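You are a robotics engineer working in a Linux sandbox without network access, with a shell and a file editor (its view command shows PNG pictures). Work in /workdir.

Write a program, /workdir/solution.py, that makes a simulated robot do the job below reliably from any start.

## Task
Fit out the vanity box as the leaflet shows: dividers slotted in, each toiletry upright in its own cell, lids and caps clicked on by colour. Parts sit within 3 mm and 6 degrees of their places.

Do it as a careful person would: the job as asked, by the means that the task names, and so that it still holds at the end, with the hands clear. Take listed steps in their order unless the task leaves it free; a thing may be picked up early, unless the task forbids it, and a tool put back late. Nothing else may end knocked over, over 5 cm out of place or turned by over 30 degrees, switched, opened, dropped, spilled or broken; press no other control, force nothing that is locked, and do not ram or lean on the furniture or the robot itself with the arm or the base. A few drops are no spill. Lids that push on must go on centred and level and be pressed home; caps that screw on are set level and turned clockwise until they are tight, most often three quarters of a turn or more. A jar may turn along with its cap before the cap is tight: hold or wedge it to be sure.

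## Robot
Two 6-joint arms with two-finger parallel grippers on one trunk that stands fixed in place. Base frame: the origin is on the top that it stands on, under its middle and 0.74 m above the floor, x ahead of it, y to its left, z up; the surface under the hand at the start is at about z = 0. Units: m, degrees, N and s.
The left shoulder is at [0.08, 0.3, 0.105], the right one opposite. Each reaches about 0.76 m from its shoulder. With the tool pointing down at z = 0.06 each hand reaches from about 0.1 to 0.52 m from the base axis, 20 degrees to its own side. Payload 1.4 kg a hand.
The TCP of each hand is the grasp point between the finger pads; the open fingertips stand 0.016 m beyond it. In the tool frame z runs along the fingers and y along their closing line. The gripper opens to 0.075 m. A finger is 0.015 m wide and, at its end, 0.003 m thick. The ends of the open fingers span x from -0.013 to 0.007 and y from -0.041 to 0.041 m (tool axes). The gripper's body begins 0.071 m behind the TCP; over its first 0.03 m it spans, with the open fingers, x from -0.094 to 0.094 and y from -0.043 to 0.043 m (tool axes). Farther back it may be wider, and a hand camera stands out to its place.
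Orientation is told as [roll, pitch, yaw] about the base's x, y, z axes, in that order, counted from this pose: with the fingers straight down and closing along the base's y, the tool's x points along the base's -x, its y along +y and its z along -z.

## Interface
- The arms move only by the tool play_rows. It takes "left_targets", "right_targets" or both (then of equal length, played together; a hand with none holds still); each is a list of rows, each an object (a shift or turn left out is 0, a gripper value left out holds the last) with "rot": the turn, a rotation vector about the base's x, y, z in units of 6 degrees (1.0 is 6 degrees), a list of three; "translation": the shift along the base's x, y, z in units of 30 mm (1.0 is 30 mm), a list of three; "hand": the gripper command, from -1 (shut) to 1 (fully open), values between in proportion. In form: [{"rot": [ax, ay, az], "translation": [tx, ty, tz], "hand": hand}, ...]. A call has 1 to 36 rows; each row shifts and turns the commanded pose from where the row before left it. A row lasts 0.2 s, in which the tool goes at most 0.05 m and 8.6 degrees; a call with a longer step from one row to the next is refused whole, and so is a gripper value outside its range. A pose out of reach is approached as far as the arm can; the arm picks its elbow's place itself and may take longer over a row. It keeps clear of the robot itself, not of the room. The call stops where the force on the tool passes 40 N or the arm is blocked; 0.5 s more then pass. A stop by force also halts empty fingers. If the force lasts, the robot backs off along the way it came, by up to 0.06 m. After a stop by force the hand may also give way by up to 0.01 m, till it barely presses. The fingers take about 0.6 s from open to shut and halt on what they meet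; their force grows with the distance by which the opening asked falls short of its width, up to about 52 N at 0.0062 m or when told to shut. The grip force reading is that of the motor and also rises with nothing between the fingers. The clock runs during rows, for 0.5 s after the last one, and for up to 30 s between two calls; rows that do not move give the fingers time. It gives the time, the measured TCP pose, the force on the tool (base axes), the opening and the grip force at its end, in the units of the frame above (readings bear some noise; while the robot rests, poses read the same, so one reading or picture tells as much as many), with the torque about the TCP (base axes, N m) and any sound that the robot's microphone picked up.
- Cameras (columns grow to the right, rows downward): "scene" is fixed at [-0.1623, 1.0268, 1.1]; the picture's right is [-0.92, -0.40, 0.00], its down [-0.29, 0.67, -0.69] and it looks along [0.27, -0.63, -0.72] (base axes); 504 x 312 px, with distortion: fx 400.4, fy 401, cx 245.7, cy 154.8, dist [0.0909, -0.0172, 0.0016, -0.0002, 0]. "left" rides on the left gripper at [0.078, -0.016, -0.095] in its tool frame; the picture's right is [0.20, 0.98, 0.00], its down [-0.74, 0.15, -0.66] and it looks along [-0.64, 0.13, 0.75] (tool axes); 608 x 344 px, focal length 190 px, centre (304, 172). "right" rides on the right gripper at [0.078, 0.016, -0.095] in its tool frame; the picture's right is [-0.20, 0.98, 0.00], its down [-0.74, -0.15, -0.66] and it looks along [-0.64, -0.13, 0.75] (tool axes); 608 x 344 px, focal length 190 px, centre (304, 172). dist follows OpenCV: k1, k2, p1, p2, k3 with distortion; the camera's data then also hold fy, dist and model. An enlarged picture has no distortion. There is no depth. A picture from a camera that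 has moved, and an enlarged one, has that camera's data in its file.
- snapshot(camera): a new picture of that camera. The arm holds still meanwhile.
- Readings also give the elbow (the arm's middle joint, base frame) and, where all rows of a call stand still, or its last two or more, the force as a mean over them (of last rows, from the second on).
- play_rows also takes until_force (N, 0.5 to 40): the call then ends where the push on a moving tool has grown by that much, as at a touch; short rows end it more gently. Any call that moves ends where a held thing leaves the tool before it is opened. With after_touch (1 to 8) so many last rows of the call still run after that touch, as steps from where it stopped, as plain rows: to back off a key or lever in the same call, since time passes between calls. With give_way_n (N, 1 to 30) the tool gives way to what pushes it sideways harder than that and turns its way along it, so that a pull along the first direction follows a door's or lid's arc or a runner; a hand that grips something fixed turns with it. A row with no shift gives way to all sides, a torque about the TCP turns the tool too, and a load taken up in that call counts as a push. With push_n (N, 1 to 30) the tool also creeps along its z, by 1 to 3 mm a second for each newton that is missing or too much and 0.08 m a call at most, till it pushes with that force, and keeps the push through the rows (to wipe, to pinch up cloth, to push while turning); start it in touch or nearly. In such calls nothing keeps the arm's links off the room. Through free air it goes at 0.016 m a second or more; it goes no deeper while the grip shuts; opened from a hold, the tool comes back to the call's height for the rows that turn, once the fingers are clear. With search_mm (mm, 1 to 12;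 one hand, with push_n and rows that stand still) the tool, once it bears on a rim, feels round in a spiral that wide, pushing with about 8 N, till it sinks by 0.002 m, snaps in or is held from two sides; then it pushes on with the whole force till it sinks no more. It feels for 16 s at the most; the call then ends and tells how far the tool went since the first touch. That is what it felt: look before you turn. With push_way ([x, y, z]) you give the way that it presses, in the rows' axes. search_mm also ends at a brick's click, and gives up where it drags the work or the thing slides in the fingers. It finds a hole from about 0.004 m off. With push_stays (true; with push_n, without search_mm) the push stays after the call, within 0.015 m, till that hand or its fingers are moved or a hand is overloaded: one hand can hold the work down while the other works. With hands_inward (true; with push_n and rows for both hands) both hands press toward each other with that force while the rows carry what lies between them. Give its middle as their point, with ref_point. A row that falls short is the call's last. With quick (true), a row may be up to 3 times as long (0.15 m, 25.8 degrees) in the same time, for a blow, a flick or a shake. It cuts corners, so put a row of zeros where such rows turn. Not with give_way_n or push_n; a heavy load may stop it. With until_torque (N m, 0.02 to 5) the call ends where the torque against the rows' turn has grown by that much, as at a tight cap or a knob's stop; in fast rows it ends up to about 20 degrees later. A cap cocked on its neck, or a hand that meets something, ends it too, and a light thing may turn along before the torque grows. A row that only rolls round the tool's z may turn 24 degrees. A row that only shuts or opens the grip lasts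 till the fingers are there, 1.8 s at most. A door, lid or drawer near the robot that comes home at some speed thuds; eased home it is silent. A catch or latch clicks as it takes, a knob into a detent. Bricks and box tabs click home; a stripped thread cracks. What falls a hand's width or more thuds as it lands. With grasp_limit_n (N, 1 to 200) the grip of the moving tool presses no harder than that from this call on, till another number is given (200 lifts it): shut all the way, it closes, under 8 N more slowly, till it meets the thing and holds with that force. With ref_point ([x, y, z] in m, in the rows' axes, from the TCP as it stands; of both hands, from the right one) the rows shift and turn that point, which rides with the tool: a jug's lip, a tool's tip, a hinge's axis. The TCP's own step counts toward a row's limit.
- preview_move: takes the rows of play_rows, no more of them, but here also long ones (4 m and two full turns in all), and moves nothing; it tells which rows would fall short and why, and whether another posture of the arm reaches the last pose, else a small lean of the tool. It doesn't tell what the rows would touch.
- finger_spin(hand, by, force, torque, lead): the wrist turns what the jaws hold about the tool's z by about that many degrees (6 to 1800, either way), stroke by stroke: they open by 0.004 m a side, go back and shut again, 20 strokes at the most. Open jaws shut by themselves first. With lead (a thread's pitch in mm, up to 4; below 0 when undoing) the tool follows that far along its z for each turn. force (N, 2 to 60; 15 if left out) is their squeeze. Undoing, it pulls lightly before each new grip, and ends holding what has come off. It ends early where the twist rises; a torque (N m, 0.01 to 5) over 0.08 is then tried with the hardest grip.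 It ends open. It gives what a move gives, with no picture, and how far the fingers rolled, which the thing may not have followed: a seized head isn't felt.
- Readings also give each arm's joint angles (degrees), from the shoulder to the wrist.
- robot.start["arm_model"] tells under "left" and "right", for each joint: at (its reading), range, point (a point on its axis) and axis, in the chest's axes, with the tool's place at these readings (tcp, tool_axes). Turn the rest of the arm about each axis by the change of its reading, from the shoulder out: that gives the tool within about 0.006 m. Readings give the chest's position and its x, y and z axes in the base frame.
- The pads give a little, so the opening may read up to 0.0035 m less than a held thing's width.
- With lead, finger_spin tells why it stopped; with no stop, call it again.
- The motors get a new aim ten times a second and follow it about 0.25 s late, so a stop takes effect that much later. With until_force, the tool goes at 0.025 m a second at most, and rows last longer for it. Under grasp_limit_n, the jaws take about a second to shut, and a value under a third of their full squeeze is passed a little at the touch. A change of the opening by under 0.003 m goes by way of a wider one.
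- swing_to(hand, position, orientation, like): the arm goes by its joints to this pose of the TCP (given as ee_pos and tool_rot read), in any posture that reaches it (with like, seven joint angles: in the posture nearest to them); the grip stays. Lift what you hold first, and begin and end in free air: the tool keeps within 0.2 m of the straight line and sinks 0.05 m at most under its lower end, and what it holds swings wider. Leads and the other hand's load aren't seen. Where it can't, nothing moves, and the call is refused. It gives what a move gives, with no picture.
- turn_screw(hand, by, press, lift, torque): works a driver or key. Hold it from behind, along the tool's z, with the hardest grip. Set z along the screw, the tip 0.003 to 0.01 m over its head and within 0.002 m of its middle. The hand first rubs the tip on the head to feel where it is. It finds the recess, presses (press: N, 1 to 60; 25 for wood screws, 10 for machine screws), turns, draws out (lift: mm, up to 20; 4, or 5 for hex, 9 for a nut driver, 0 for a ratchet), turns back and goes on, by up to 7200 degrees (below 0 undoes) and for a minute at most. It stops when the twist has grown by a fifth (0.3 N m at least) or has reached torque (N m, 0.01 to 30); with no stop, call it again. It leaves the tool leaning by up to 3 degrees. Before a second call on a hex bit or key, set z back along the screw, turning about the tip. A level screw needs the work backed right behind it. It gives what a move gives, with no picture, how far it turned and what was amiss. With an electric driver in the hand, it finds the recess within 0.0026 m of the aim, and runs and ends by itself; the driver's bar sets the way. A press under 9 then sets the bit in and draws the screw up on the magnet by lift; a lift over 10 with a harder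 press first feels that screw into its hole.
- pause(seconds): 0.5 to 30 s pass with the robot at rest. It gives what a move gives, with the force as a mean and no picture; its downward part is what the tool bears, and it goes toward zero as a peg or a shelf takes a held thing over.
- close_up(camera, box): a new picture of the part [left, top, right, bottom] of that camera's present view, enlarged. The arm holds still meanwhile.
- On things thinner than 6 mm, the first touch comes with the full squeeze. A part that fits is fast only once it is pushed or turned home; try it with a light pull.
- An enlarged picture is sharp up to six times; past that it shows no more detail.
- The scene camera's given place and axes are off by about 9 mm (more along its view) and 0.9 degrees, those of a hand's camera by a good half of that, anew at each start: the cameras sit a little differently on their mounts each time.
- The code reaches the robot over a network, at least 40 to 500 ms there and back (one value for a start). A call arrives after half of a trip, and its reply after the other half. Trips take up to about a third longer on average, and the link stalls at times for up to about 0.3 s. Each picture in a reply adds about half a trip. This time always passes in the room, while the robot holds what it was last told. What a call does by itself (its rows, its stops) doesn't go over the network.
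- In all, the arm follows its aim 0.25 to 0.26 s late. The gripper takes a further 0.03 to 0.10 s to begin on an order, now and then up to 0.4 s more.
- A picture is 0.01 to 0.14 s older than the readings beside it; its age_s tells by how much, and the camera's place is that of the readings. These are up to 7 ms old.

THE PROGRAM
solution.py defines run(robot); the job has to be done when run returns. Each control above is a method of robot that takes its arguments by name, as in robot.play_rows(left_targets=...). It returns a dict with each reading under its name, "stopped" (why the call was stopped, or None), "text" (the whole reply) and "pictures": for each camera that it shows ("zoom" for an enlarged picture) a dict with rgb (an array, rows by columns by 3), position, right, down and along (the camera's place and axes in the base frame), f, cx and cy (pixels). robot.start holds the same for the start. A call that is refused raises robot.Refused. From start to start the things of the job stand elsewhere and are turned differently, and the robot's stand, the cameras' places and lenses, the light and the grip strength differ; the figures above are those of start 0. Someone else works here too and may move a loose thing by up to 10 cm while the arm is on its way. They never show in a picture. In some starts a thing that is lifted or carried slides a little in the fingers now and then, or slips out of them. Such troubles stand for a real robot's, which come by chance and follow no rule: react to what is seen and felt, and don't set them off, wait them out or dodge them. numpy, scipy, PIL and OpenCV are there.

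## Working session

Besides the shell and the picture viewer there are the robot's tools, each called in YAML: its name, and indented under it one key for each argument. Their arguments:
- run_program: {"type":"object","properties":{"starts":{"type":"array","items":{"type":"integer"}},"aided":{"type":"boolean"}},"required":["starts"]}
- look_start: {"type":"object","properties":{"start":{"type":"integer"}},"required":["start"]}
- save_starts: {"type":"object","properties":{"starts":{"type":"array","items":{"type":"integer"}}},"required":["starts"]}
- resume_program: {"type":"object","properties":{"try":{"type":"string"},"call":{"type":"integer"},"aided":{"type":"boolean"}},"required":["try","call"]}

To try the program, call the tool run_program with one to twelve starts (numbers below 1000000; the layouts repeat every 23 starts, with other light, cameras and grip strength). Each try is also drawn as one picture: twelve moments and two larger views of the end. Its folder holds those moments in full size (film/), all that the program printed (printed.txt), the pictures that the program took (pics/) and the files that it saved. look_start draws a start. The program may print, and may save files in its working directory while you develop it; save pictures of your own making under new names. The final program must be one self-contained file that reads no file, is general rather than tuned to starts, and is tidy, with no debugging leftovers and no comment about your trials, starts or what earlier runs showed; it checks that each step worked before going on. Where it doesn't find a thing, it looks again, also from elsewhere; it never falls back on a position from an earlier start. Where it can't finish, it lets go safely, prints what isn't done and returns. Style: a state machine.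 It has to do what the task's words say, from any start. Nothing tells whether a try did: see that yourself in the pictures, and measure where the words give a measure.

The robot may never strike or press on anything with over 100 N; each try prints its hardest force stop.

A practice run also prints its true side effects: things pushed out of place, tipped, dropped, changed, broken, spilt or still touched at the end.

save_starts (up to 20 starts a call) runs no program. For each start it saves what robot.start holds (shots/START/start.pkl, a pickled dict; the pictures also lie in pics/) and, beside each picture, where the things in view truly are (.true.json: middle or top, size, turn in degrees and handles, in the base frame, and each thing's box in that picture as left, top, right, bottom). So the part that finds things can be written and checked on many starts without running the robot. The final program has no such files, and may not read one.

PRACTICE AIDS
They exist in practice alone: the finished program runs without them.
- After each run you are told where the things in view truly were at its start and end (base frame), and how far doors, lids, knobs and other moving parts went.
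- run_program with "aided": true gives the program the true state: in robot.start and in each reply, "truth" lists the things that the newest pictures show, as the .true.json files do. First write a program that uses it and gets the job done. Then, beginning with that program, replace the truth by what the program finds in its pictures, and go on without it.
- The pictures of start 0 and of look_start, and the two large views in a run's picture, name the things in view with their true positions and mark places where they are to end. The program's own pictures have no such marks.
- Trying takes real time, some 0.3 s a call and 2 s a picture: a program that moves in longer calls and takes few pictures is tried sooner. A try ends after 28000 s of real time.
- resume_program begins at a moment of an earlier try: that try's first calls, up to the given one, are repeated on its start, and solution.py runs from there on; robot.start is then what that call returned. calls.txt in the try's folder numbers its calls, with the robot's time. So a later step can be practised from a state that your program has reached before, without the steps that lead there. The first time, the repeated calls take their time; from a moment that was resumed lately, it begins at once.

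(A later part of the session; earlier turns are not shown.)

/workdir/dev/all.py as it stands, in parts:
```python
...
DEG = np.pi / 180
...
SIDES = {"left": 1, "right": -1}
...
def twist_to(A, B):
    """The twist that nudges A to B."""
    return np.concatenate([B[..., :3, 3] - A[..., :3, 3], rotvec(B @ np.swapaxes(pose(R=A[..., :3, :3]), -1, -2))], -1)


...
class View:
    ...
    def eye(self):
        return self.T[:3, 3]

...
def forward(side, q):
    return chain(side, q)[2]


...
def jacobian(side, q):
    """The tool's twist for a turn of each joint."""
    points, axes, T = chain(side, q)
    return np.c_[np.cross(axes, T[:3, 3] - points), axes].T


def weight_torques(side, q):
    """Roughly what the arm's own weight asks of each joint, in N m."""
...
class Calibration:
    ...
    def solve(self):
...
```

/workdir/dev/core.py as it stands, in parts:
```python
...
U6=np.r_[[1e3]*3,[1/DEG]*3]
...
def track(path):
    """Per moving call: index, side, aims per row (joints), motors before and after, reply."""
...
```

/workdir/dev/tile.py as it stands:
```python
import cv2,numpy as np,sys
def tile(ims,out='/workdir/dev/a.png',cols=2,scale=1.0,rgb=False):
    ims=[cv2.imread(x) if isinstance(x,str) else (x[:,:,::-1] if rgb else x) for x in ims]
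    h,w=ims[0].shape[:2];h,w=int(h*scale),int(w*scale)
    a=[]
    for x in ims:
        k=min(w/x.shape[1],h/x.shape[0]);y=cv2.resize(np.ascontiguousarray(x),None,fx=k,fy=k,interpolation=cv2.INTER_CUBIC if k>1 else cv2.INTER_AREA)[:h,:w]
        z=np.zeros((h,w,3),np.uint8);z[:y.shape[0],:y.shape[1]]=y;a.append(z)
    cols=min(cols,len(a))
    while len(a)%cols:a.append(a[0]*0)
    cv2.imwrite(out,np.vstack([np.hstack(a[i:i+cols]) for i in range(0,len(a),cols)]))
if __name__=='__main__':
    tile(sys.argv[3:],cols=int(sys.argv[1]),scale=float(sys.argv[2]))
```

```bash
cd /workdir; cat src/i_paths.py; sed -n 1,200p src/c_solids.py | grep -n "def \|class \|\"\"\"" ; grep -n "def \|class " src/h_search.py; cat dev/edit.py; ls runs | tail -12; ls runs/016_start13*/
```

```text
# ---------------------------------------------------------------- clearance, paths and places to look from

FAR = 0.05


def segment_distance(points, a, b):
    along = np.clip(np.sum((points - a) * (b - a), -1) / np.sum((b - a) ** 2, -1), 0, 1)
    return norm(points - a - along[..., None] * (b - a))


def gaps(centres, radii, obstacles):
    """For sets of balls (sets, balls, 3): how far each set stays from the obstacles, up to FAR."""
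    least = np.full(len(centres), FAR)
    flat, sizes = centres.reshape(-1, 3), np.tile(radii, len(centres))
    if not len(flat):
        return least
    low, high = flat.min(0) - radii.max() - FAR, flat.max(0) + radii.max() + FAR
    for thing in obstacles:
        corners = thing.corners
        bottom, top = corners.min(0), corners.max(0)
        if (bottom < high).all() and (top > low).all():
            near = np.flatnonzero(flat[:, 2] - sizes < top[2] + FAR / 2)
            near = near[(np.abs(flat[near] - (bottom + top) / 2) - sizes[near, None] < (top - bottom + FAR) / 2).all(1)]
            if len(near):
                np.minimum.at(least, near // len(radii), thing.distance(flat[near]) - sizes[near])
    return least


def clearance(arm, postures, obstacles, width, thinning=1):
    """How far the arm stays from the obstacles, the table and itself in each posture, up to FAR.

    The links and the bulk of the hand count as larger than they are, the fingers do not.
    """
    centres, radii = hand_balls(arm.side, round(width / MM))
    keep = (radii > 0) | (np.arange(len(radii)) // 2 % thinning == 0)
    hand = apply(arm.hand_at(postures), centres[keep])
    links = apply(arm.base, link_balls(arm.side, postures))
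    balls, sizes = np.concatenate([hand, links[:, 3:]], 1), np.r_[radii[keep], LINK_RADII[3:] + 4 * MM]
    own = (segment_distance(hand[:, ::4], links[:, :1], links[:, 6:7]) - radii[keep][::4]).min(1) - 0.04
    camera = segment_distance(hand[:, -1], links[:, 7], links[:, 12]) - 0.045
    return np.min([gaps(balls, sizes, obstacles), (balls[..., 2] - sizes).min(1), own, camera], 0)


def load_clearance(thing, poses, obstacles):
    """How far a thing stays from the obstacles and the table at each pose."""
    points = apply(poses, np.vstack([thing.shape.skin[0][:110], thing.shape.corners[::1 + len(thing.shape.corners) // 50]]))
    return np.minimum(gaps(points, np.zeros(points.shape[1]), obstacles), points[..., 2].min(1))


def room_for(arm, postures, obstacles, width):
    """The clearance of the arm and of what it holds."""
    least = clearance(arm, postures, obstacles, width, 3)
    if arm.held:
        least = np.minimum(least, load_clearance(arm.held, arm.hand_at(postures) @ arm.hold, obstacles))
    return least


def rise(arm, q, height, way=EZ):
    """Postures 10 mm apart that take the hand straight up from q, leaning it outward only as far as the arm needs that."""
    T, postures = arm.hand_at(q), [q]
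    wrist = apply(T, -TCP_FROM_WRIST) - shoulder_axis(arm.side)
    axis, lean = unit(np.cross(wrist, EZ)), 0.0
    for up in np.arange(0.01, height + 1e-6, 0.01):
        leans = lean + np.arange(0, 9, 1.0) * DEG
        options = arm.posture_for(pose(T[:3, 3] + up * way, np.array([rot(axis * a) for a in leans]) @ T[:3, :3]))
        good = np.flatnonzero(arm.room(options) > min(2 * DEG, arm.room(q)))
        if not len(good):
            break
        lean = leans[good[0]]
        postures.append(options[good[0]])
    return np.array(postures)


def between(a, b):
    count = int(np.abs(b - a).max() / (3 * DEG)) + 1
    return a + (b - a) * np.arange(1, count + 1)[:, None] / count


def plan_path(arm, goal, obstacles, width, rng):
    """Postures and speeds that take the arm to the goal: up, across in the clear, and down."""
    def free(postures):
        return room_for(arm, postures, obstacles, width)

    def ways_up(q):
        postures = rise(arm, q, 0.18)
        room = free(postures)
        hemmed = np.flatnonzero(room < min(room[0] - 2 * MM, 6 * MM))
        top = hemmed[0] if len(hemmed) else len(postures)
        clear = np.flatnonzero(room[:top] >= min(WANTED_GAP, room[:top].max()))
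        return [postures[:k + 1] for k in sorted({min(clear[0] + more, clear[-1]) for more in (0, 4, 9, 18)})]

    def tucked(q):
        return np.r_[q[0], TUCKED[1:4], q[4:]]

    ups, downs = ways_up(arm.posture), ways_up(goal)
    tries = sorted(([up, [], down] for up in ups for down in downs), key=lambda way: len(way[0]) + len(way[2]))
    for up, down in ((ups[0], downs[0]), (ups[-1], downs[-1])):
        a, b = up[-1], down[-1]
        tries += [[up, vias, down] for vias in ([tucked((a + b) / 2)], [tucked(a), tucked(b)], [tucked(a)], [tucked(b)])]
    for k in range(80):
        up, down = ups[rng.integers(len(ups))], downs[rng.integers(len(downs))]
        ends = [up[-1], down[-1]] if k % 2 else [(up[-1] + down[-1]) / 2]
        vias = [q + (tucked(q) - q) * rng.uniform() + rng.normal(0, [0.2, 0.2, 0.3, 0.4, 0.3, 0.5]) for q in ends]
        if arm.room(np.array(vias)).min() > 3 * DEG:
            tries.append([up, vias, down])
    best = None
    for up, vias, down in tries:
        keys = [up[-1], *vias, down[-1]]
        across = np.vstack([up[-1:]] + [between(a, b) for a, b in zip(keys, keys[1:])])
        room = free(across)
        gone = np.r_[0, np.cumsum(norm(np.diff(arm.hand_at(across)[:, :3, 3], axis=0)))]
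        wanted = np.minimum(WANTED_GAP, np.minimum(room[0] + 0.15 * gone, room[-1] + 0.15 * (gone[-1] - gone)) - MM)
        lack = (wanted - room).max() + (arm.room(across).min() < min(0, arm.room(across[0])))
        if best is None or lack < best[0]:
            best = lack, up, across, down
        if lack <= 0:
            break
    lack, up, across, down = best
    if lack > 0.6 * WANTED_GAP:
        raise Trouble("no clear way")
    speeds = np.r_[[0.45] * (len(up) - 1), [1.0 if lack <= 0 else 0.5] * (len(across) - 1), [0.45] * (len(down) - 1)]
    return np.vstack([up[1:], across[1:], down[-2::-1] if len(down) > 1 else down[:0]]), speeds


WANTED_GAP = 22 * MM
TUCKED = np.array([0, -45, 120, 55, 90, 0]) * DEG


def viewpoint(arm, points, obstacles, hiders, rng, distance=0.25, elevation=55, unlike=(), facing=()):
    """A posture from which the hand's camera sees the points, and what is amiss with it as a cost.

    unlike lists postures to differ from, facing the directions from which the points are best seen.
    """
    count, target = 8000, points.mean(0)
    rising = np.clip(rng.normal(elevation, 14, count), 12, 88) * DEG
    bearing = rng.uniform(-np.pi, np.pi, count)
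    away = distance * np.exp(rng.normal(0, 0.25, count))
    sight = spin(2, bearing) @ spin(1, np.pi / 2 + rising) @ spin(2, rng.uniform(-np.pi, np.pi, count))
    R = sight @ spin(0, -rng.uniform(12, 32, count) * DEG) @ spin(1, rng.normal(0, 14, count) * DEG)
    cameras = pose(target - away[:, None] * sight[..., 2], R)
    postures = arm.posture_for(cameras @ inv(arm.mount))
    good = arm.room(postures) > 5 * DEG
    postures, cameras = postures[good], cameras[good]
    X = np.einsum("nkj,nji->nki", points - cameras[:, None, :3, 3], cameras[:, :3, :3])
    framed = (np.abs(project(X, arm.focal, 0)) < arm.size / 2 - 8).all(-1)
    cost = (3 * (1 - framed.mean(1)) + np.abs(np.log(away[good] / distance)) + np.abs(rising[good] / DEG - elevation) / 40
            + 0.12 * norm(postures - arm.posture))
    if len(unlike):
        cost -= np.minimum(cdist(postures, np.array(unlike)).min(1), 1.5)
    if len(facing):
        cost += 2 * (1 - (unit(cameras[:, :3, 3] - target) @ np.transpose(facing)).max(1))
    order = []
    for batch in np.array_split(np.argsort(cost), 1 + len(cost) // 80):
        if len(order) < 25:
            order += list(batch[room_for(arm, postures[batch], obstacles, arm.width) > WANTED_GAP])
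    order = np.array(order[:30], int)
    if not len(order):
        if distance > 0.9:
            raise Trouble("no place to look from")
        return viewpoint(arm, points, obstacles, hiders, rng, 1.25 * distance, max(25, elevation - 8), unlike, facing)
    for k in order:
        eye, hand = cameras[k, :3, 3], cameras[k] @ inv(arm.mount)
        depth = cast(hiders + hand_things(arm.side, hand, arm.width), eye, unit(points - eye))[1]
        cost[k] += 3 * np.mean(framed[k] & (depth < norm(points - eye) - 8 * MM))
    return postures[order[cost[order].argmin()]], cost[order].min()


def lookout(arm, cells, need, obstacles, hiders, rng):
    """The posture that shows the most of the cells that need to be seen, and how well it shows each."""
    def quality(cameras):
        X = np.einsum("nkj,nji->nki", cells - cameras[:, None, :3, 3], cameras[:, :3, :3])
        uv, distance = project(X, arm.focal, arm.centre), norm(X)
        framed = ((uv > 10) & (uv < arm.size - 10)).all(-1)
        u, v = (np.clip(uv, 0, arm.size - 1) // 8).astype(int).transpose(2, 0, 1)
        return framed * open_sight[v, u] * np.minimum(1, 0.4 / distance) ** 2 * np.minimum(1, 1.3 * cameras[:, 2:3, 3] / distance)

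    uv = np.stack(np.meshgrid(*(np.arange(4, n + 8, 8) for n in arm.size)), -1)
    rays = unit(np.dstack([(uv - arm.centre) / arm.focal, np.ones(uv.shape[:2])])) @ arm.mount[:3, :3].T
    hidden = cast(hand_things(arm.side, np.eye(4), arm.width), arm.mount[:3, 3], rays.reshape(-1, 3))[0] >= 0
    open_sight = 1 - cv2.dilate(np.uint8(hidden).reshape(uv.shape[:2]), np.ones((3, 3)))
    postures = rng.uniform([-100, -60, 30, 130, 45, -110], [100, 40, 150, 235, 135, 110], (3000, 6)) * DEG
    postures[:, 3] -= postures[:, 1] + postures[:, 2]
    postures = postures[arm.room(postures) > 5 * DEG]
    postures = postures[room_for(arm, postures, obstacles, arm.width) > WANTED_GAP][:700]
    cameras = arm.hand_at(postures) @ arm.mount
    shown, effort = quality(cameras), 1 + 0.06 * norm(postures - arm.posture)
    best = np.argsort(-shown @ need / effort)[:40]
    for k in best:
        to = cells - cameras[k, :3, 3]
        shown[k] *= cast(hiders + [arm.limbs(postures[k])], cameras[k, :3, 3], unit(to))[1] > norm(to)
    k = best[(shown[best] @ need / effort[best]).argmax()]
    return postures[k], shown[k]
3:class Shape:
4:    """What all solids share. Each has corners, and can cast rays, give its lines and tell distances."""
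7:    def bounds(self):
11:    def reach(self):
15:    def skin(self):
16:        """Points spread evenly over the surface, their normals and paints, and the area of each."""
28:def spread_out(points, count):
29:    """The indices of so many of the points, each as far as can be from those before it."""
37:class Blocks(Shape):
38:    """Convex solids, each given by its corners and its paint."""
40:    def __init__(self, solids):
55:    def cast(self, eye, rays):
56:        """Depth, normal and paint where each ray first meets a solid."""
68:    def lines(self, eye):
71:    def distance(self, points):
72:        """How far the points lie outside, at least; below zero inside."""
78:class Lathe(Shape):
79:    """A solid of revolution about z: a profile of (radius, height in mm, paint of the band from there on)."""
81:    def __init__(self, profile):
91:    def cast(self, eye, rays):
110:    def lines(self, eye):
111:        """The rings, and the lines along which the sight from the eye grazes the bands."""
122:    def distance(self, points):
127:class Balls(Shape):
128:    """A chain of balls, for the links of an arm."""
130:    def __init__(self, centres, radii):
134:    def cast(self, eye, rays):
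141:    def distance(self, points):
145:def cuboid(x, y, z, paint):
146:    """A solid for Blocks from its ranges in mm."""
153:class Thing:
154:    """A shape at a pose T, which is None while the thing is not found.
158:    """
160:    def __init__(self, name, shape, T=None, paint=None):
165:    def at(self, T):
169:    def centre(self):
173:    def corners(self):
176:    def distance(self, points):
180:def cast(things, eye, rays):
181:    """For unit rays: the index of the thing first met (-1 for none), the depth, the normal and the paint."""
3:class Evidence:
6:    def __init__(self, view, known):
18:    def news(self, paint):
24:    def pixels(self, uv):
28:    def weigh(self, thing, poses):
53:    def votes(self, points, paints):
62:def weigh(evidence, thing, poses):
68:def tally(evidence, paints, xs, ys, heights):
74:def likely_places(evidence, thing, low, high, count):
92:def grounded(thing, centres, R, ground):
100:def search(evidence, thing, place, rest, rng, ground=(0.0, 0.0), turn=np.pi):
def sub(p,a,b):
    p='/workdir/src/'+p;s=open(p).read();assert s.count(a)==1,(p,s.count(a),a[:60]);open(p,'w').write(s.replace(a,b))
def cut(p,a,b,new):
    p='/workdir/src/'+p;s=open(p).read();i=s.index(a);j=s.index(b,i) if b else len(s);open(p,'w').write(s[:i]+new+s[j:])
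015_start18
015_start19
015_start20
015_start21
015_start22
015_start9
016_start0
016_start1
016_start13
016_start20
016_start3
016_start8
calls.txt
film
film.png
log.pkl
pics
printed.txt
say.txt
solution.py
```

```bash
cd /workdir/dev; cat > j2.py <<'EOF'
from core import *
np.set_printoptions(precision=2,formatter={'float':lambda x:'%6.2f'%x})
import sys
for run in ['016_start13','016_start20','016_start8','016_start0','016_start1']:
  try: tr=track(run)
  except Exception as e: print(run,e); continue
  for side in SIDES:
    R=[x for x in tr if x[1]==side and not x[5]['stopped']]
    for j in range(6):
        X=[];Y=[]
        for i,s,A,a,b,rep in R:
            if len(A)<4 or np.isnan(A).any(): continue
            d=np.diff(A[:,j]); tail=d[-5:].sum()
            if abs(tail)>1.5*DEG and (np.sign(d[-5:])*np.sign(tail)>=0).all():
                t=weight_torques(side,b)[j]; w=np.sign(tail)
                X.append([w,w*abs(t),t,1]);Y.append((A[-1,j]-b[j])/DEG)
        if len(X)<12: continue
        X=np.array(X);Y=np.array(Y)
        c=np.linalg.solve(X.T@X+1e-3*np.eye(4),X.T@Y);r=Y-X@c
        print(run,side,j+1,len(Y),c,'rms %.2f'%r.std(),'tau',np.percentile(X[:,2],[0,50,100]))
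EOF
python3 j2.py
```

```text
016_start13 left 1 21 [  0.32   0.00   0.00  -0.14] rms 0.21 tau [  0.00   0.00   0.00]
016_start13 left 2 33 [  0.24   0.08  -0.03  -0.08] rms 0.20 tau [ -0.64   5.78  11.84]
016_start13 left 3 56 [  3.81  -0.60   0.36  -1.59] rms 0.60 tau [  4.65   5.19   6.42]
016_start13 left 4 52 [  0.88  -0.20   0.48  -0.43] rms 0.64 tau [ -0.19   0.17   1.36]
016_start13 left 5 17 [  0.60   0.53   0.51  -0.08] rms 0.14 tau [ -0.05   0.04   0.46]
016_start13 left 6 23 [  0.43  -1.32   0.46  -0.14] rms 0.26 tau [ -0.02  -0.00   0.02]
016_start13 right 1 13 [  0.43   0.00   0.00  -0.13] rms 0.30 tau [  0.00   0.00   0.00]
016_start13 right 2 21 [  0.23   0.05   0.00  -0.19] rms 0.21 tau [ -0.62   1.97   9.52]
016_start13 right 3 19 [  1.03  -0.09   0.17  -0.61] rms 0.23 tau [  4.96   5.43   6.50]
016_start13 right 4 19 [  0.98  -0.27  -0.66   0.56] rms 0.23 tau [  0.16   1.00   1.43]
016_start13 right 5 12 [  0.22   0.74   0.53  -0.26] rms 0.28 tau [ -0.03   0.14   0.46]
016_start13 right 6 13 [  0.32   0.94  -0.68  -0.01] rms 0.18 tau [ -0.02  -0.01   0.02]
016_start20 left 1 27 [  0.19   0.00   0.00  -0.10] rms 0.32 tau [  0.00   0.00   0.00]
016_start20 left 2 40 [  1.02  -0.01  -0.09   0.77] rms 0.87 tau [ -0.72   5.39  12.30]
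016_start20 left 3 64 [  3.39  -0.48   0.24  -0.88] rms 0.92 tau [  4.53   5.14   6.05]
016_start20 left 4 54 [  1.44  -0.94   0.00  -0.67] rms 1.32 tau [ -0.18   0.17   1.00]
016_start20 left 5 23 [  0.51   2.51   2.25  -0.02] rms 0.15 tau [ -0.36  -0.03   0.36]
016_start20 left 6 24 [  0.46  -0.99   8.66  -0.16] rms 0.39 tau [ -0.02  -0.00   0.02]
016_start20 right 1 20 [  0.29   0.00   0.00  -0.07] rms 0.47 tau [  0.00   0.00   0.00]
016_start20 right 2 23 [  0.51   0.03  -0.03   0.19] rms 0.23 tau [ -0.66   4.89  10.04]
016_start20 right 3 22 [  0.41   0.00  -0.21   1.24] rms 0.29 tau [  5.12   5.47   6.44]
016_start20 right 4 22 [  0.47   0.17   0.02  -0.14] rms 0.19 tau [  0.49   1.01   1.47]
016_start20 right 5 21 [  0.58  -0.06   0.60  -0.03] rms 0.34 tau [ -0.38  -0.02   0.42]
016_start20 right 6 17 [  0.31   7.38  -4.14  -0.10] rms 0.34 tau [ -0.02   0.00   0.02]
016_start8 left 1 31 [  0.26   0.00   0.00   0.19] rms 0.39 tau [  0.00   0.00   0.00]
016_start8 left 2 38 [ -1.35   0.87  -0.42   0.19] rms 2.95 tau [ -0.65   6.24  11.33]
016_start8 left 3 68 [ 26.57  -4.77   4.83 -26.29] rms 2.32 tau [  4.75   5.16   6.18]
016_start8 left 4 39 [  0.98  -0.33   0.22  -0.60] rms 0.87 tau [ -0.06   0.34   1.29]
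016_start8 left 5 30 [  1.42   0.06   2.90   0.50] rms 1.57 tau [ -0.46   0.06   0.40]
016_start8 left 6 31 [  0.62  -5.10   6.41   0.20] rms 0.48 tau [ -0.02  -0.00   0.02]
016_start8 right 1 24 [  0.06   0.00   0.00   0.20] rms 0.20 tau [  0.00   0.00   0.00]
016_start8 right 2 29 [ -0.04   0.08   0.02   0.02] rms 0.50 tau [ -0.66   3.84   9.13]
016_start8 right 3 57 [ 24.00  -4.60   5.40 -27.61] rms 1.37 tau [  4.52   5.67   6.24]
016_start8 right 4 51 [  1.54  -5.49  -8.12   2.07] rms 3.46 tau [  0.07   0.93   1.18]
016_start8 right 5 20 [  0.56   0.32   0.38   0.09] rms 0.23 tau [ -0.39  -0.07   0.44]
016_start8 right 6 24 [  0.40   3.94   5.70   0.18] rms 0.30 tau [ -0.02   0.00   0.01]
016_start0 [Errno 2] No such file or directory: '/workdir/runs/016_start0/log.pkl'
016_start1 left 1 21 [  0.32   0.00   0.00  -0.14] rms 0.21 tau [  0.00   0.00   0.00]
016_start1 left 2 33 [  0.24   0.08  -0.03  -0.08] rms 0.20 tau [ -0.64   5.78  11.84]
016_start1 left 3 56 [  3.81  -0.60   0.36  -1.59] rms 0.60 tau [  4.65   5.19   6.42]
016_start1 left 4 52 [  0.88  -0.20   0.48  -0.43] rms 0.64 tau [ -0.19   0.17   1.36]
016_start1 left 5 17 [  0.60   0.53   0.51  -0.08] rms 0.14 tau [ -0.05   0.04   0.46]
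016_start1 left 6 23 [  0.43  -1.32   0.46  -0.14] rms 0.26 tau [ -0.02  -0.00   0.02]
016_start1 right 1 13 [  0.43   0.00   0.00  -0.13] rms 0.30 tau [  0.00   0.00   0.00]
016_start1 right 2 21 [  0.23   0.05   0.00  -0.19] rms 0.21 tau [ -0.62   1.97   9.52]
016_start1 right 3 19 [  1.03  -0.09   0.17  -0.61] rms 0.23 tau [  4.96   5.43   6.50]
016_start1 right 4 19 [  0.98  -0.27  -0.66   0.56] rms 0.23 tau [  0.16   1.00   1.43]
016_start1 right 5 12 [  0.22   0.74   0.53  -0.26] rms 0.28 tau [ -0.03   0.14   0.46]
016_start1 right 6 13 [  0.32   0.94  -0.68  -0.01] rms 0.18 tau [ -0.02  -0.01   0.02]
```

```bash
cd /workdir/dev; cat > j3.py <<'EOF'
from core import *
np.set_printoptions(precision=2,formatter={'float':lambda x:'%5.2f'%x})
import re
for i,side,A,a,b,rep in track(sys.argv[1]):
    if int(sys.argv[2])<=i<=int(sys.argv[3]) and side==sys.argv[4]:
        txt=rep['text'].split('\n')[0][:70] if len(sys.argv)>5 else ''
        print(i,'%2d'%(len(A)-1),'q',np.round(b/DEG).astype(int),'dA',(A[-1]-A[max(0,len(A)-4)])/DEG,'lag',(A[-1]-b)/DEG,txt)
EOF
python3 j3.py 016_start13 90 160 left; sed -n 1,60p ../runs/016_start13/say.txt | cut -c1-150
```

```text
90  1 q [ 51  53  37  86  86 -38] dA [ 0.08  0.28 -0.76  0.09 -0.08  0.20] lag [ 0.44  0.54 -0.63 -0.32 -0.43  0.71] 
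91  1 q [ 51  54  37  86  86 -38] dA [ 0.09 -1.49  1.92 -1.15  0.16  0.13] lag [ 0.45 -1.13  1.08 -1.30 -0.47  0.68] 
93 21 q [ 50  48  50  76  84 -39] dA [-0.07 -0.42  0.83 -0.65 -0.18 -0.05] lag [-0.22 -2.11  1.95 -1.79 -1.15 -0.33] 
95  7 q [ 49  46  54  73  83 -39] dA [-0.04 -0.59  1.19 -0.93 -0.17 -0.04] lag [-0.06 -1.59  1.06 -0.82 -0.62 -0.14] 
97  6 q [ 50  46  56  71  83 -39] dA [ 0.11 -0.36  1.13 -1.02 -0.03  0.14] lag [ 0.17 -1.63  1.88 -1.58 -0.67  0.43] 
99  7 q [ 50  45  59  68  83 -39] dA [-0.06 -0.23  1.04 -1.00 -0.02  0.02] lag [ 0.08 -0.84  1.96 -1.86 -0.60  0.40] 
101  1 q [ 50  45  60  67  83 -39] dA [ 0.00  0.00  0.00  0.00  0.00  0.00] lag [ 0.05 -0.83  0.86 -0.76 -0.60  0.36] 
102  7 q [ 49  46  50  76  83 -39] dA [-0.04  0.39 -2.52  2.22  0.00 -0.07] lag [-0.02  0.64 -0.38  0.54 -0.39  0.08] 
103  1 q [ 49  46  50  76  83 -39] dA [ 0.00  0.00  0.00  0.00  0.00  0.00] lag [-0.08  0.60 -0.28  0.49 -0.40  0.02] 
107 14 q [ 22 -12 123  66  81 -67] dA [-2.83 -6.07  7.94 -1.41 -0.19 -2.99] lag [-0.78 -0.83  0.86 -0.61 -0.70 -1.01] 
109  1 q [ 22 -12 123  66  81 -68] dA [ 0.00  0.00  0.00  0.00  0.00  0.00] lag [-0.33 -0.84  0.83 -0.60 -0.47 -0.37] 
110  8 q [ 21  -9 132  54  80 -68] dA [ 0.08  0.70  1.73 -2.42  0.01  0.11] lag [-0.12  0.11  0.80 -0.79 -0.60 -0.02] 
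111  1 q [ 21 -10 133  53  80 -68] dA [-0.32 -1.24  0.22 -0.26 -0.18 -0.39] lag [-0.56 -0.84  0.60 -0.35 -0.68 -0.42] 
112  1 q [ 21 -10 133  54  80 -68] dA [-0.31 -0.22 -1.22  1.31 -0.08 -0.13] lag [-0.63 -0.84 -0.59  0.43 -0.65 -0.46] 
113  1 q [ 21 -10 132  53  80 -68] dA [-0.07 -0.01 -0.17 -0.65  0.35 -0.04] lag [-0.46 -0.84 -0.42  0.04 -0.32 -0.47] 
114  1 q [ 21 -10 132  54  80 -68] dA [ 0.77  0.11  1.00  0.56  0.05 -0.01] lag [ 0.12 -0.69  0.58  0.46 -0.22 -0.36] 
115  1 q [ 21 -10 133  54  80 -68] dA [ 0.00  0.00  0.00  0.00  0.00  0.00] lag [ 0.07 -0.69  0.56  0.37 -0.18 -0.29] 
116  5 q [ 21 -11 129  59  80 -69] dA [-0.08 -0.59 -1.81  2.39 -0.00 -0.04] lag [-0.30 -1.06 -0.40  0.64 -0.25 -0.35] 
117 19 q [ 55  37  60  76  83 -33] dA [ 0.02 -0.50  3.59 -3.10  0.00  0.02] lag [ 0.17 -1.61  1.26 -1.26  0.48  0.35] 
122  6 q [ 56  40  58  78  86 -32] dA [ 0.01 -1.45  3.58 -3.20  0.00  0.01] lag [ 0.18 -0.67  1.46 -1.36  0.61  0.28] 
123  1 q [ 56  40  59  77  86 -32] dA [-0.38 -0.12  0.88 -0.83  0.15 -0.59] lag [-0.00 -0.57  1.33 -1.27  0.74 -0.22] 
125  5 q [ 56  40  61  75  86 -32] dA [ 0.12 -0.04  1.07 -1.01 -0.00 -0.02] lag [ 0.09 -0.92  0.80 -0.72  0.45 -0.25] 
127  5 q [ 56  41  58  76  86 -32] dA [ 0.14  0.41 -0.81  0.33 -0.21  0.25] lag [ 0.37  0.31  0.04 -0.58 -0.02  0.49] 
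128  1 q [ 56  41  59  76  86 -32] dA [ 0.11 -1.20  1.16 -1.11 -0.17  0.13] lag [ 0.43 -0.79  0.87 -1.49 -0.11  0.57] 
129  1 q [ 57  41  59  76  86 -32] dA [ 0.06 -0.22  0.29 -0.91  0.25  0.08] lag [ 0.37 -1.05  0.61 -1.88 -0.15  0.53] 
131 14 q [ 56  37  67  68  84 -33] dA [-0.10 -0.46  0.84 -0.79 -0.24 -0.07] lag [-0.22 -1.67  1.31 -1.55 -1.18 -0.27] 
133  6 q [ 55  37  70  66  84 -33] dA [-0.04 -0.50  1.09 -1.02 -0.24 -0.02] lag [-0.06 -1.66  1.44 -1.26 -0.55 -0.17] 
135  6 q [ 55  36  72  63  84 -33] dA [ 0.11 -0.26  1.05 -1.09 -0.02  0.13] lag [ 0.18 -1.35  1.25 -1.16 -0.57  0.34] 
137  6 q [ 55  36  74  61  84 -33] dA [-0.06 -0.06  0.98 -1.10 -0.01  0.03] lag [ 0.07 -0.66  1.55 -1.72 -0.54  0.41] 
139  1 q [ 55  36  75  61  84 -32] dA [ 0.00  0.00  0.00  0.00  0.00  0.00] lag [ 0.06 -0.58  1.33 -1.43 -0.58  0.29] 
140  6 q [ 55  36  66  70  84 -33] dA [-0.06 -0.04 -2.83  2.87  0.00 -0.10] lag [-0.00 -1.22  0.36  0.06 -0.39  0.08] 
141  1 q [ 55  36  66  70  83 -33] dA [ 0.00  0.00  0.00  0.00  0.00  0.00] lag [-0.01 -1.19  0.40 -0.15 -0.36  0.09] 
145 11 q [ 18  -2 114  65  81 -72] dA [-5.83 -5.89  7.98 -1.25 -0.42 -6.11] lag [-0.52 -0.86  0.72 -0.68 -0.64 -0.61] 
147  1 q [ 18  -2 114  65  81 -72] dA [ 0.00  0.00  0.00  0.00  0.00  0.00] lag [-0.43 -0.61  0.54 -0.47 -0.42 -0.57] 
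148  8 q [ 18   1 123  54  81 -71] dA [ 0.08  0.66  1.56 -2.21  0.00  0.04] lag [-0.29  0.59  0.35 -0.34  0.37 -0.20] 
149  1 q [ 18   1 122  54  81 -71] dA [-0.29 -0.36 -1.07  0.93 -0.58 -0.70] lag [-0.46  0.19 -0.48  0.35 -0.10 -0.48] 
150  1 q [ 18   1 122  54  81 -71] dA [ 0.00  0.00  0.00  0.00  0.00  0.00] lag [-0.31  0.21 -0.40  0.37 -0.03 -0.45] 
151  5 q [ 18   0 119  58  81 -72] dA [-0.02 -0.59 -1.69  2.27 -0.00 -0.01] lag [-0.27 -0.98 -0.60  0.75 -0.10 -0.39] 
152 22 q [46 34 65 75 94 48] dA [ 1.95  2.40 -2.81  0.13  0.88  8.21] lag [ 0.13 -0.07  0.50 -0.21  0.59  0.38] 
157  7 q [45 38 62 77 90 46] dA [ 0.05 -1.27  3.31 -3.02  0.00  0.07] lag [-0.26 -0.64  0.96 -0.91 -0.36 -0.39] 
158  1 q [45 38 62 77 90 46] dA [-0.02 -0.19  0.38 -0.38  0.60 -0.05] lag [-0.26 -0.78  1.16 -1.03  0.09 -0.42] 
160  5 q [45 38 65 75 90 46] dA [ 0.04 -0.08  1.16 -1.08 -0.12 -0.00] lag [-0.11 -0.84  0.61 -0.69 -0.02 -0.38] 
[0] == wake t=0
[4] == calibrate t=13
[32] == survey t=104
[63] survey []
[63] == face t=206
[63] == choose t=206
[63] == approach t=206
[63] long divider left final [4.8 1.2 1.2] lean 8 [-2.  0. 32.]
[65] recognise ['0.92/660/0.14/t0']
[65] off plan [ 0.5  0.3  1.6 -0.4  1.3 -0.1]
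[65] == grasp t=241
[70] grasp miss [ 0.5 -0.3  0.4 -0.1 -0.1 -0. ] opening 23
[71] width -0.8
[72] == carry t=255
[73] == slot_in t=260
[74] register 0.72/2664 [ 0.2  0.2  0.2 -0.3  0.1 -0. ]
[77] register 0.69/2017 [ 1.8 -0.4  1.2  0.5  0.5 -0.1]
[77] held 0.89/1836 [ 0.5  0.2 -1.6  0.   0.1 -0.3]
[85] above [-1.4 -0.9 42.8 -1.  -0.3 55.6]
[87] dipped [-2.5  0.8 24.4 -1.9  0.6 39.8]
[91] backed [ 0.1 -0.8 28.   0.8 -0.9 43.8]
[93] level [-0.8  1.3 22.3 -0.7  1.1 27.3]
[95] half [-1.7  1.6 15.6 -1.7  1.6 17.9]
[97] past notch [-0.3 -0.3  6.9 -0.3  0.1  9.2]
[99] down [-0.7  1.2  1.1 -0.7  0.7  1.8]
[102] == check t=311
[104] register 0.75/2533 [-1.  -1.   0.4  0.1 -0.3 -0.1]
[105] check 0.79 [-0.8  0.   0.  -0.3 -0.3 -0.1] TRUE [-0.  -0.5  1. ]
[105] == choose t=312
[105] == approach t=312
[105] long divider left final [4.5 1.2 1.2] lean 8 [-2.  0. 32.]
[108] recognise ['0.93/645/0.16/t0']
[108] off plan [ 1.7 -0.4  1.7 -0.9  0.1  0.1]
[108] == grasp t=322
[114] grasp miss [ 1.  -0.6  0.8 -0.1 -0.2 -0.1] opening 23
[115] width -0.8
[116] == carry t=338
[117] == slot_in t=343
[118] register 0.66/3276 [ 0.9  0.8 -0.6 -0.   0.3  0.1]
[121] register 0.74/2081 [ 0.9 -0.3  1.4  0.4  0.3 -0. ]
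[121] held 0.93/1875 [-0.5  0.  -1.   0.1  0.2 -0.1]
[123] above [-2.2  0.4 40.3 -1.8  0.  53.3]
[125] dipped [-2.  -0.6 29.3 -1.4 -0.3 43.5]
[129] backed [-0.6 -1.4 27.   0.1 -1.3 43.2]
[131] level [-1.3  1.2 23.5 -1.2  1.2 28.5]
[133] half [-1.5  1.5 17.1 -1.5  1.2 19.8]
[135] past notch [-0.4 -0.6  6.8 -0.4 -0.3  8.9]
[137] down [-0.7  0.3  0.8 -0.7  0.2  1.5]
[140] == check t=384
[142] register 0.69/3040 [ 0.1 -0.8  0.8  0.1 -0.  -0.1]
[143] check 0.80 [-0.5  0.   0.4 -0.6 -0.1  0.1] TRUE [-0.  -0.5  1. ]
[143] == choose t=386
[143] == approach t=386
[143] short divider left final [4.7 1.2 1.4] lean 8 [-2.  0. 32.]
[146] recognise ['0.96/538/0.15/t1']
[146] off plan [1.2 1.  2.7 0.6 0.  0.2]
[146] == grasp t=397
[149] grasp miss [-0.5 -0.7 -0.3  0.   0.1 -0.1] opening 23
[150] width -0.8
[151] == carry t=408
```

```bash
cd /workdir/dev; cat > j4.py <<'EOF'
from core import *
np.set_printoptions(precision=2,formatter={'float':lambda x:'%5.2f'%x})
for i,side,A,a,b,rep in track(sys.argv[1]):
    if int(sys.argv[2])<=i<=int(sys.argv[3]) and side==sys.argv[4]:
        print(i,'aim-meas',(twist_to(forward(side,b),forward(side,A[-1]))*U6),'q-IK',np.array(rep[side+'_joint angles'])-b/DEG,'F',rep[side+'_ft_force'],rep['t'])
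        if i in (122,93): print(rep['text'][:700])
EOF
python3 j4.py 016_start13 116 141 left
```

```text
Traceback (most recent call last):
  File "/workdir/dev/j4.py", line 5, in <module>
    print(i,'aim-meas',(twist_to(forward(side,b),forward(side,A[-1]))*U6),'q-IK',np.array(rep[side+'_joint angles'])-b/DEG,'F',rep[side+'_ft_force'],rep['t'])
                                                                                 ~~~~~~~~~~~~~~~~~~~~~~~~~~~~~~~~~~~^~~~~~
ValueError: operands could not be broadcast together with shapes (7,) (6,) 
```

```bash
cd /workdir/dev; sed -i "s/np.array(rep\[side+'_joint angles'\])-b\/DEG/np.delete(rep[side+'_joint angles'],2)-b\/DEG/" j4.py; python3 j4.py 016_start13 116 141 left
```

```text
116 aim-meas [ 0.54  0.30  5.27 -0.53 -0.74 -0.06] q-IK [-0.02  0.00 -0.15  0.27 -0.00  0.01] F [0.5, -0.6, -1.8] 337.7
117 aim-meas [ 0.24 -0.55  5.91 -1.06 -1.25  0.24] q-IK [-0.01 -0.09 -0.11  0.12  0.06  0.03] F [2.7, -2.6, 0.7] 342.9
122 aim-meas [ 0.36 -0.11 -1.53 -0.13 -0.79  0.15] q-IK [-0.00 -0.12 -0.12  0.13 -0.01 -0.03] F [1.0, 0.3, 1.1] 353.2
t: 353.2
left_ee_pos: [0.3039, -0.0463, 0.0926]
left_tool_rot: [-1.0, -6.5, -88.3]
left_ft_force: [1.0, 0.3, 1.1]
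left_wrist_torque: [0.01, 0.09, 0.0]
left_width: 0.0042
left_grip_force: 54.4
left_joint angles: [56.3, 39.7, 0.0, 57.5, 77.7, 85.7, -31.9]
left_elbow: [0.165, 0.1428, 0.3079]
right_ee_pos: [0.2089, -0.0609, 0.1991]
right_tool_rot: [53.6, -31.9, -37.9]
right_ft_force: [2.1, 1.4, 2.7]
right_wrist_torque: [-0.1, -0.01, 0.02]
right_width: 0.0038
right_grip_force: 0.0
right_joint angles: [69.0, -41.3, 0.0, 134.3, 33.6, 122.3, 74.0]
right_elbow: [0.005, -0.444, 0.3029]
left joints allow a turn about the tool's z of: [80.0, -150.0]
chest position: [0.0, -0.0, 0.105]
chest axes: [[1.0, 
123 aim-meas [ 2.19  0.87 -1.69 -0.01 -0.92 -0.15] q-IK [-0.00  0.10 -0.43  0.35 -0.03 -0.04] F [2.4, -3.1, 2.3] 354.9
125 aim-meas [ 0.84  0.15  3.05 -0.44 -0.86 -0.31] q-IK [-0.02 -0.13 -0.04  0.15  0.05 -0.04] F [3.9, -4.6, 1.3] 358.1
127 aim-meas [-1.49 -3.41 -2.58 -0.19 -0.06  0.12] q-IK [-0.01 -0.05 -0.21  0.16 -0.02 -0.10] F [-3.5, 7.2, -3.2] 361.2
128 aim-meas [-1.54 -4.72  1.62 -1.24 -0.62  0.13] q-IK [-0.06  0.04 -0.34  0.25 -0.04 -0.05] F [-2.2, 3.6, -1.0] 362.6
129 aim-meas [ 0.28 -6.84  4.42 -2.01 -1.09  0.15] q-IK [ 0.02 -0.10 -0.10  0.08 -0.02  0.03] F [3.0, 0.0, -0.3] 364.0
131 aim-meas [-0.16 -2.60  5.94 -2.24 -0.17 -0.21] q-IK [-0.00 -0.04 -0.09  0.13  0.02  0.02] F [4.2, -5.7, 1.2] 369.0
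133 aim-meas [-0.76 -0.79  5.35 -1.53 -0.44 -0.19] q-IK [ 0.01 -0.06 -0.05  0.12 -0.02  0.00] F [3.4, -6.2, 0.6] 372.4
135 aim-meas [-2.52 -1.98  3.96 -1.35 -0.18  0.07] q-IK [ 0.02  0.03 -0.21  0.22 -0.01 -0.01] F [2.2, -3.5, 0.7] 375.9
137 aim-meas [-1.72 -1.69 -2.17 -0.98  0.04  0.25] q-IK [ 0.04 -0.05 -0.16  0.19  0.04 -0.03] F [4.0, -4.7, 2.4] 379.2
139 aim-meas [-1.82 -1.49 -1.77 -0.88  0.14  0.13] q-IK [ 0.03  0.03 -0.28  0.28 -0.01 -0.06] F [2.9, -3.9, 2.1] 381.8
140 aim-meas [-1.75  0.46  6.99 -0.87 -0.12  0.02] q-IK [-0.02 -0.05 -0.22  0.18  0.08  0.00] F [-0.8, 1.1, -1.8] 384.2
141 aim-meas [-1.25 -0.04  6.59 -0.97 -0.22  0.04] q-IK [-0.03 -0.03 -0.27  0.27  0.11  0.01] F [-1.2, 1.2, -2.4] 385.9
```

```bash
cd /workdir/dev; cat > j5.py <<'EOF'
from core import *
np.set_printoptions(precision=2,formatter={'float':lambda x:'%5.2f'%x})
for i,side,A,a,b,rep in track(sys.argv[1]):
    if int(sys.argv[2])<=i<=int(sys.argv[3]) and side==sys.argv[4]:
        tau=-jacobian(side,b).T@np.r_[rep[side+'_ft_force'],rep[side+'_wrist_torque']]
        print(i,'%2d'%(len(A)-1),'q',np.round(b/DEG).astype(int)[1:4],'lag',(A[-1]-b)/DEG,'tau',tau,'g',weight_torques(side,b)[1:4])
EOF
python3 j5.py 016_start13 1 145 left
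```

```text
2 22 q [-42 111  75] lag [ 0.54 -0.15  0.25 -0.66  0.74  0.26] tau [-0.22  0.31  0.83  0.22  0.28 -0.14] g [-0.64  5.13  0.97]
5 11 q [ 2 90 71] lag [ 0.15  0.35 -0.34 -0.48  0.30  0.31] tau [ 0.08 -1.07 -2.98 -1.98 -0.20  0.38] g [ 5.69  5.42  0.46]
7 19 q [14 72 77] lag [ 0.19  0.62 -0.98  0.85  0.39 -0.66] tau [ 0.84 -0.48 -1.76 -1.40 -0.05 -0.28] g [ 7.39  5.30  0.48]
9 11 q [-15 115  38] lag [-0.27 -0.66  0.37 -0.49 -0.67 -0.39] tau [-0.68  0.49  1.74  1.05  0.20  0.20] g [ 3.93  6.18  1.12]
11 36 q [-31 130  25] lag [-0.41 -0.53  0.71 -0.62 -0.63  0.30] tau [ 1.13  0.51  2.03  1.12 -0.43 -0.22] g [ 2.06  6.42  1.36]
12  5 q [-31 140  15] lag [ 0.13  0.53  0.18 -0.28  0.23  0.39] tau [ 0.36  0.46  0.33  0.06 -0.02 -0.00] g [ 2.04  6.42  1.36]
14 12 q [-11 103  81] lag [-0.11  0.09 -0.26  0.22 -0.62  0.10] tau [-1.23 -0.23 -1.18 -0.42 -0.39  0.18] g [ 3.44  5.13  0.17]
16 12 q [-12 119  36] lag [ 0.39 -0.63  0.41 -0.34  0.62 -0.56] tau [ 0.72  0.40  1.44  0.77 -0.07 -0.28] g [ 4.20  6.05  0.98]
18 14 q [-43 112  74] lag [-0.72 -0.46 -0.64  0.68  0.25 -0.83] tau [-0.26 -0.34 -0.48  0.13  0.31 -0.09] g [-0.63  5.15  0.98]
33  1 q [-43 111  74] lag [-0.36 -0.18 -0.27  0.52  0.19 -0.39] tau [-0.17 -0.01  0.07  0.20  0.23 -0.10] g [-0.68  5.13  0.99]
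34 11 q [-37 108  74] lag [ 0.26  0.42 -0.39 -0.75 -0.56  0.40] tau [ 0.01 -0.33 -1.06 -0.59 -0.32  0.10] g [-0.00  5.19  0.93]
36 11 q [22 68 81] lag [ 0.43  0.60 -0.52  0.45  0.84  0.66] tau [-0.40 -0.61 -1.78 -1.35 -0.15  0.35] g [ 8.37  5.16  0.23]
38 36 q [-12 114  51] lag [ 0.02 -0.57  0.48 -0.76 -0.29  0.06] tau [ 0.77  0.25  1.28  0.65 -0.01 -0.21] g [ 4.00  5.74  0.67]
40 36 q [26 32 78] lag [ 0.16  0.79 -1.29  1.05  0.22 -0.23] tau [ 1.02  0.99  1.57  1.49  0.01 -0.38] g [ 8.35  4.64  1.10]
41 13 q [26 51 77] lag [ 0.13 -1.10  0.69 -0.74  0.17  0.08] tau [ 1.14  0.96  1.57  1.13  0.05 -0.30] g [ 8.95  5.23  0.71]
43 27 q [-31 112  64] lag [-0.64 -0.32  0.32 -0.32 -0.07 -0.57] tau [-0.00  0.32  1.39  0.77  0.33 -0.24] g [ 1.23  5.60  0.92]
45 18 q [  3 104  25] lag [ 0.06  0.52 -0.77 -0.31 -0.86 -0.07] tau [-0.24 -0.25 -1.33 -0.74  0.08  0.19] g [ 6.66  6.17  1.11]
47 18 q [-42 112  74] lag [ 0.02 -0.51  0.46  0.83  0.72 -0.12] tau [-0.24 -0.17  0.20  0.57  0.36 -0.15] g [-0.55  5.18  0.97]
64 18 q [-24 131  68] lag [ 0.15  0.04  0.48 -0.42 -0.39 -0.43] tau [ 0.07  0.10 -0.10 -0.48 -0.04 -0.13] g [ 1.73  5.18  0.12]
66  1 q [-24 132  68] lag [-0.11 -0.26  0.40 -0.29 -0.48 -0.56] tau [ 0.27  0.15  0.53  0.19 -0.34  0.05] g [ 1.76  5.17  0.11]
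67  8 q [-21 141  56] lag [-0.12  0.62  0.23 -0.45 -0.64  0.03] tau [-0.07  0.21  0.45  0.02  0.01 -0.00] g [ 1.90  4.97  0.10]
68  1 q [-20 141  56] lag [-0.29 -0.17 -0.71  0.13 -0.79 -0.49] tau [-0.24 -0.50 -1.49 -0.79  0.34 -0.26] g [ 1.98  4.94  0.08]
69  1 q [-21 140  57] lag [-0.42 -0.80 -0.51  0.24 -0.49 -0.37] tau [-0.11 -0.67 -1.77 -0.68  0.08 -0.08] g [ 1.94  4.99  0.10]
70  1 q [-21 140  56] lag [-0.38 -0.71  0.48 -0.03  0.48  0.20] tau [ 0.03  0.53  2.05  1.28 -0.15  0.27] g [ 1.91  5.00  0.11]
71  1 q [-21 141  56] lag [-0.24 -0.58  0.40 -0.07  0.48  0.14] tau [-0.10  0.40  1.43  0.86  0.10  0.13] g [ 1.89  5.00  0.11]
72  5 q [-22 137  61] lag [-0.28 -0.65 -0.84  1.01  0.45 -0.09] tau [-0.16 -0.34 -0.51  0.21  0.22  0.02] g [ 1.84  5.10  0.12]
73 16 q [47 42 83] lag [ 0.25  1.01 -1.24  1.01  0.59  0.46] tau [ 0.07  0.25  0.21  0.11  0.04  0.11] g [11.39  5.12  0.21]
78  6 q [52 37 86] lag [ 0.17  0.74 -0.74  0.70  0.39  0.33] tau [ 0.63 -1.29 -2.23 -2.16 -0.11 -0.18] g [11.77  5.02  0.12]
79  1 q [52 36 87] lag [-0.12  0.50 -0.19  0.47 -0.04  0.00] tau [-0.03 -0.77 -1.02 -0.84  0.06 -0.02] g [11.79  5.01  0.12]
80  1 q [53 36 87] lag [ 0.01 -0.84  1.20 -0.81 -0.02 -0.16] tau [-0.05 -0.50 -1.04 -1.09  0.07 -0.16] g [11.79  5.01  0.11]
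81  1 q [53 37 86] lag [ 0.05 -1.18  0.99 -0.61  0.05  0.12] tau [ 0.10 -1.69 -2.22 -1.82  0.12 -0.10] g [11.81  5.02  0.10]
82  1 q [52 35 87] lag [ 0.03 -1.24  0.83 -0.30 -0.13 -0.06] tau [ 0.10 -1.86 -2.84 -2.63  0.05 -0.38] g [11.77  5.00  0.13]
83  1 q [52 36 87] lag [ 0.07 -1.17  1.22 -0.77  0.12  0.08] tau [ 0.06  1.42  2.97  3.12 -0.09  0.48] g [11.76  5.01  0.12]
84  1 q [52 37 86] lag [-0.12 -0.45  0.52 -0.12 -0.32 -0.46] tau [-0.21  1.32  1.97  1.76 -0.04  0.18] g [11.80  5.03  0.11]
85  1 q [52 36 87] lag [ 0.05 -0.57  0.01  0.06  0.01 -0.35] tau [-0.08  1.33  2.14  2.05 -0.07  0.19] g [11.76  5.01  0.12]
87  7 q [52 40 84] lag [-0.08 -1.64  1.10 -0.71  0.07  0.14] tau [ 0.17  0.44  1.47  1.67 -0.11  0.21] g [11.82  5.07  0.09]
89  6 q [53 38 85] lag [ 0.35  0.90 -1.34  0.62 -0.44  0.59] tau [ 0.62 -1.00 -2.17 -2.24 -0.13 -0.18] g [11.84  5.05  0.10]
90  1 q [53 37 86] lag [ 0.44  0.54 -0.63 -0.32 -0.43  0.71] tau [ 0.19  1.22  1.51  1.19 -0.16  0.14] g [11.88  5.02  0.10]
91  1 q [54 37 86] lag [ 0.45 -1.13  1.08 -1.30 -0.47  0.68] tau [ 0.50  0.98  1.63  1.52 -0.26  0.21] g [11.90  5.03  0.09]
93 21 q [48 50 76] lag [-0.22 -2.11  1.95 -1.79 -1.15 -0.33] tau [ 0.07  1.18  2.27  1.96 -0.18  0.19] g [11.52  5.21  0.17]
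95  7 q [46 54 73] lag [-0.06 -1.59  1.06 -0.82 -0.62 -0.14] tau [-0.28  0.75  2.12  2.00 -0.00  0.15] g [11.42  5.25  0.18]
97  6 q [46 56 71] lag [ 0.17 -1.63  1.88 -1.58 -0.67  0.43] tau [ 0.03  0.62  1.64  1.48 -0.11  0.18] g [11.42  5.25  0.18]
99  7 q [45 59 68] lag [ 0.08 -0.84  1.96 -1.86 -0.60  0.40] tau [-0.24  2.09  3.02  2.11  0.03  0.26] g [11.36  5.27  0.20]
101  1 q [45 60 67] lag [ 0.05 -0.83  0.86 -0.76 -0.60  0.36] tau [-0.54  0.83  1.49  1.13  0.11  0.13] g [11.36  5.27  0.20]
102  7 q [46 50 76] lag [-0.02  0.64 -0.38  0.54 -0.39  0.08] tau [ 0.02 -1.43 -2.18 -1.68 -0.04 -0.18] g [11.37  5.23  0.21]
103  1 q [46 50 76] lag [-0.08  0.60 -0.28  0.49 -0.40  0.02] tau [ 0.01  0.28  0.15 -0.02 -0.03 -0.01] g [11.37  5.23  0.21]
107 14 q [-12 123  66] lag [-0.78 -0.83  0.86 -0.61 -0.70 -1.01] tau [-0.24  0.51  2.21  1.29  0.08  0.13] g [ 3.30  5.12  0.09]
109  1 q [-12 123  66] lag [-0.33 -0.84  0.83 -0.60 -0.47 -0.37] tau [-0.18  0.15  1.12  0.80  0.00  0.13] g [ 3.30  5.12  0.09]
110  8 q [ -9 132  54] lag [-0.12  0.11  0.80 -0.79 -0.60 -0.02] tau [-0.28  0.36  0.35 -0.18  0.11 -0.05] g [ 3.49  4.86  0.08]
111  1 q [-10 133  53] lag [-0.56 -0.84  0.60 -0.35 -0.68 -0.42] tau [ 0.12  0.66  2.33  1.41 -0.18  0.34] g [ 3.45  4.87  0.09]
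112  1 q [-10 133  54] lag [-0.63 -0.84 -0.59  0.43 -0.65 -0.46] tau [-0.03 -0.44 -0.43  0.24  0.09 -0.00] g [ 3.42  4.87  0.08]
113  1 q [-10 132  53] lag [-0.46 -0.84 -0.42  0.04 -0.32 -0.47] tau [-0.16 -0.94 -2.06 -1.01  0.19 -0.27] g [ 3.45  4.90  0.10]
114  1 q [-10 132  54] lag [ 0.12 -0.69  0.58  0.46 -0.22 -0.36] tau [ 0.05  0.40  1.35  0.89 -0.07  0.08] g [ 3.44  4.90  0.10]
115  1 q [-10 133  54] lag [ 0.07 -0.69  0.56  0.37 -0.18 -0.29] tau [-0.07  0.27  0.84  0.68 -0.05  0.12] g [ 3.44  4.89  0.10]
116  5 q [-11 129  59] lag [-0.30 -1.06 -0.40  0.64 -0.25 -0.35] tau [-0.10 -0.24 -0.15  0.25  0.10  0.05] g [ 3.42  5.01  0.09]
117 19 q [37 60 76] lag [ 0.17 -1.61  1.26 -1.26  0.48  0.35] tau [ 0.26  0.23  0.89  0.82 -0.04  0.13] g [10.39  5.22  0.18]
122  6 q [40 58 78] lag [ 0.18 -0.67  1.46 -1.36  0.61  0.28] tau [ 0.42  0.39  0.27 -0.00 -0.11  0.03] g [10.64  5.16  0.12]
123  1 q [40 59 77] lag [-0.00 -0.57  1.33 -1.27  0.74 -0.22] tau [ 0.08  0.92  1.33  0.85 -0.00  0.08] g [10.62  5.17  0.12]
125  5 q [40 61 75] lag [ 0.09 -0.92  0.80 -0.72  0.45 -0.25] tau [ 0.26  0.60  1.60  1.36 -0.03  0.12] g [10.65  5.18  0.12]
127  5 q [41 58 76] lag [ 0.37  0.31  0.04 -0.58 -0.02  0.49] tau [ 0.51 -1.37 -2.40 -1.75 -0.05 -0.11] g [10.76  5.16  0.10]
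128  1 q [41 59 76] lag [ 0.43 -0.79  0.87 -1.49 -0.11  0.57] tau [ 0.08 -0.55 -1.22 -1.05  0.01 -0.07] g [10.75  5.16  0.10]
129  1 q [41 59 76] lag [ 0.37 -1.05  0.61 -1.88 -0.15  0.53] tau [ 1.02 -0.13  0.26  0.36 -0.34  0.14] g [10.75  5.16  0.10]
131 14 q [37 67 68] lag [-0.22 -1.67  1.31 -1.55 -1.18 -0.27] tau [ 0.10  0.63  1.93  1.61 -0.17  0.13] g [10.40  5.25  0.18]
133  6 q [37 70 66] lag [-0.06 -1.66  1.44 -1.26 -0.55 -0.17] tau [-0.28  0.47  1.87  1.64  0.03  0.07] g [10.35  5.26  0.19]
135  6 q [36 72 63] lag [ 0.18 -1.35  1.25 -1.16 -0.57  0.34] tau [-0.15  0.41  1.18  0.91  0.01  0.14] g [10.33  5.25  0.20]
137  6 q [36 74 61] lag [ 0.07 -0.66  1.55 -1.72 -0.54  0.41] tau [ 0.22  1.34  2.28  1.49 -0.18  0.19] g [10.29  5.25  0.21]
139  1 q [36 75 61] lag [ 0.06 -0.58  1.33 -1.43 -0.58  0.29] tau [-0.02  1.04  1.75  1.07 -0.10  0.19] g [10.28  5.25  0.22]
140  6 q [36 66 70] lag [-0.00 -1.22  0.36  0.06 -0.39  0.08] tau [ 0.00 -0.70 -0.71 -0.27 -0.05 -0.03] g [10.31  5.28  0.22]
141  1 q [36 66 70] lag [-0.01 -1.19  0.40 -0.15 -0.36  0.09] tau [-0.12 -0.96 -0.94 -0.35 -0.00 -0.03] g [10.31  5.28  0.21]
145 11 q [ -2 114  65] lag [-0.52 -0.86  0.72 -0.68 -0.64 -0.61] tau [-0.51  0.40  1.39  0.82  0.21  0.06] g [ 4.85  5.08  0.07]
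```

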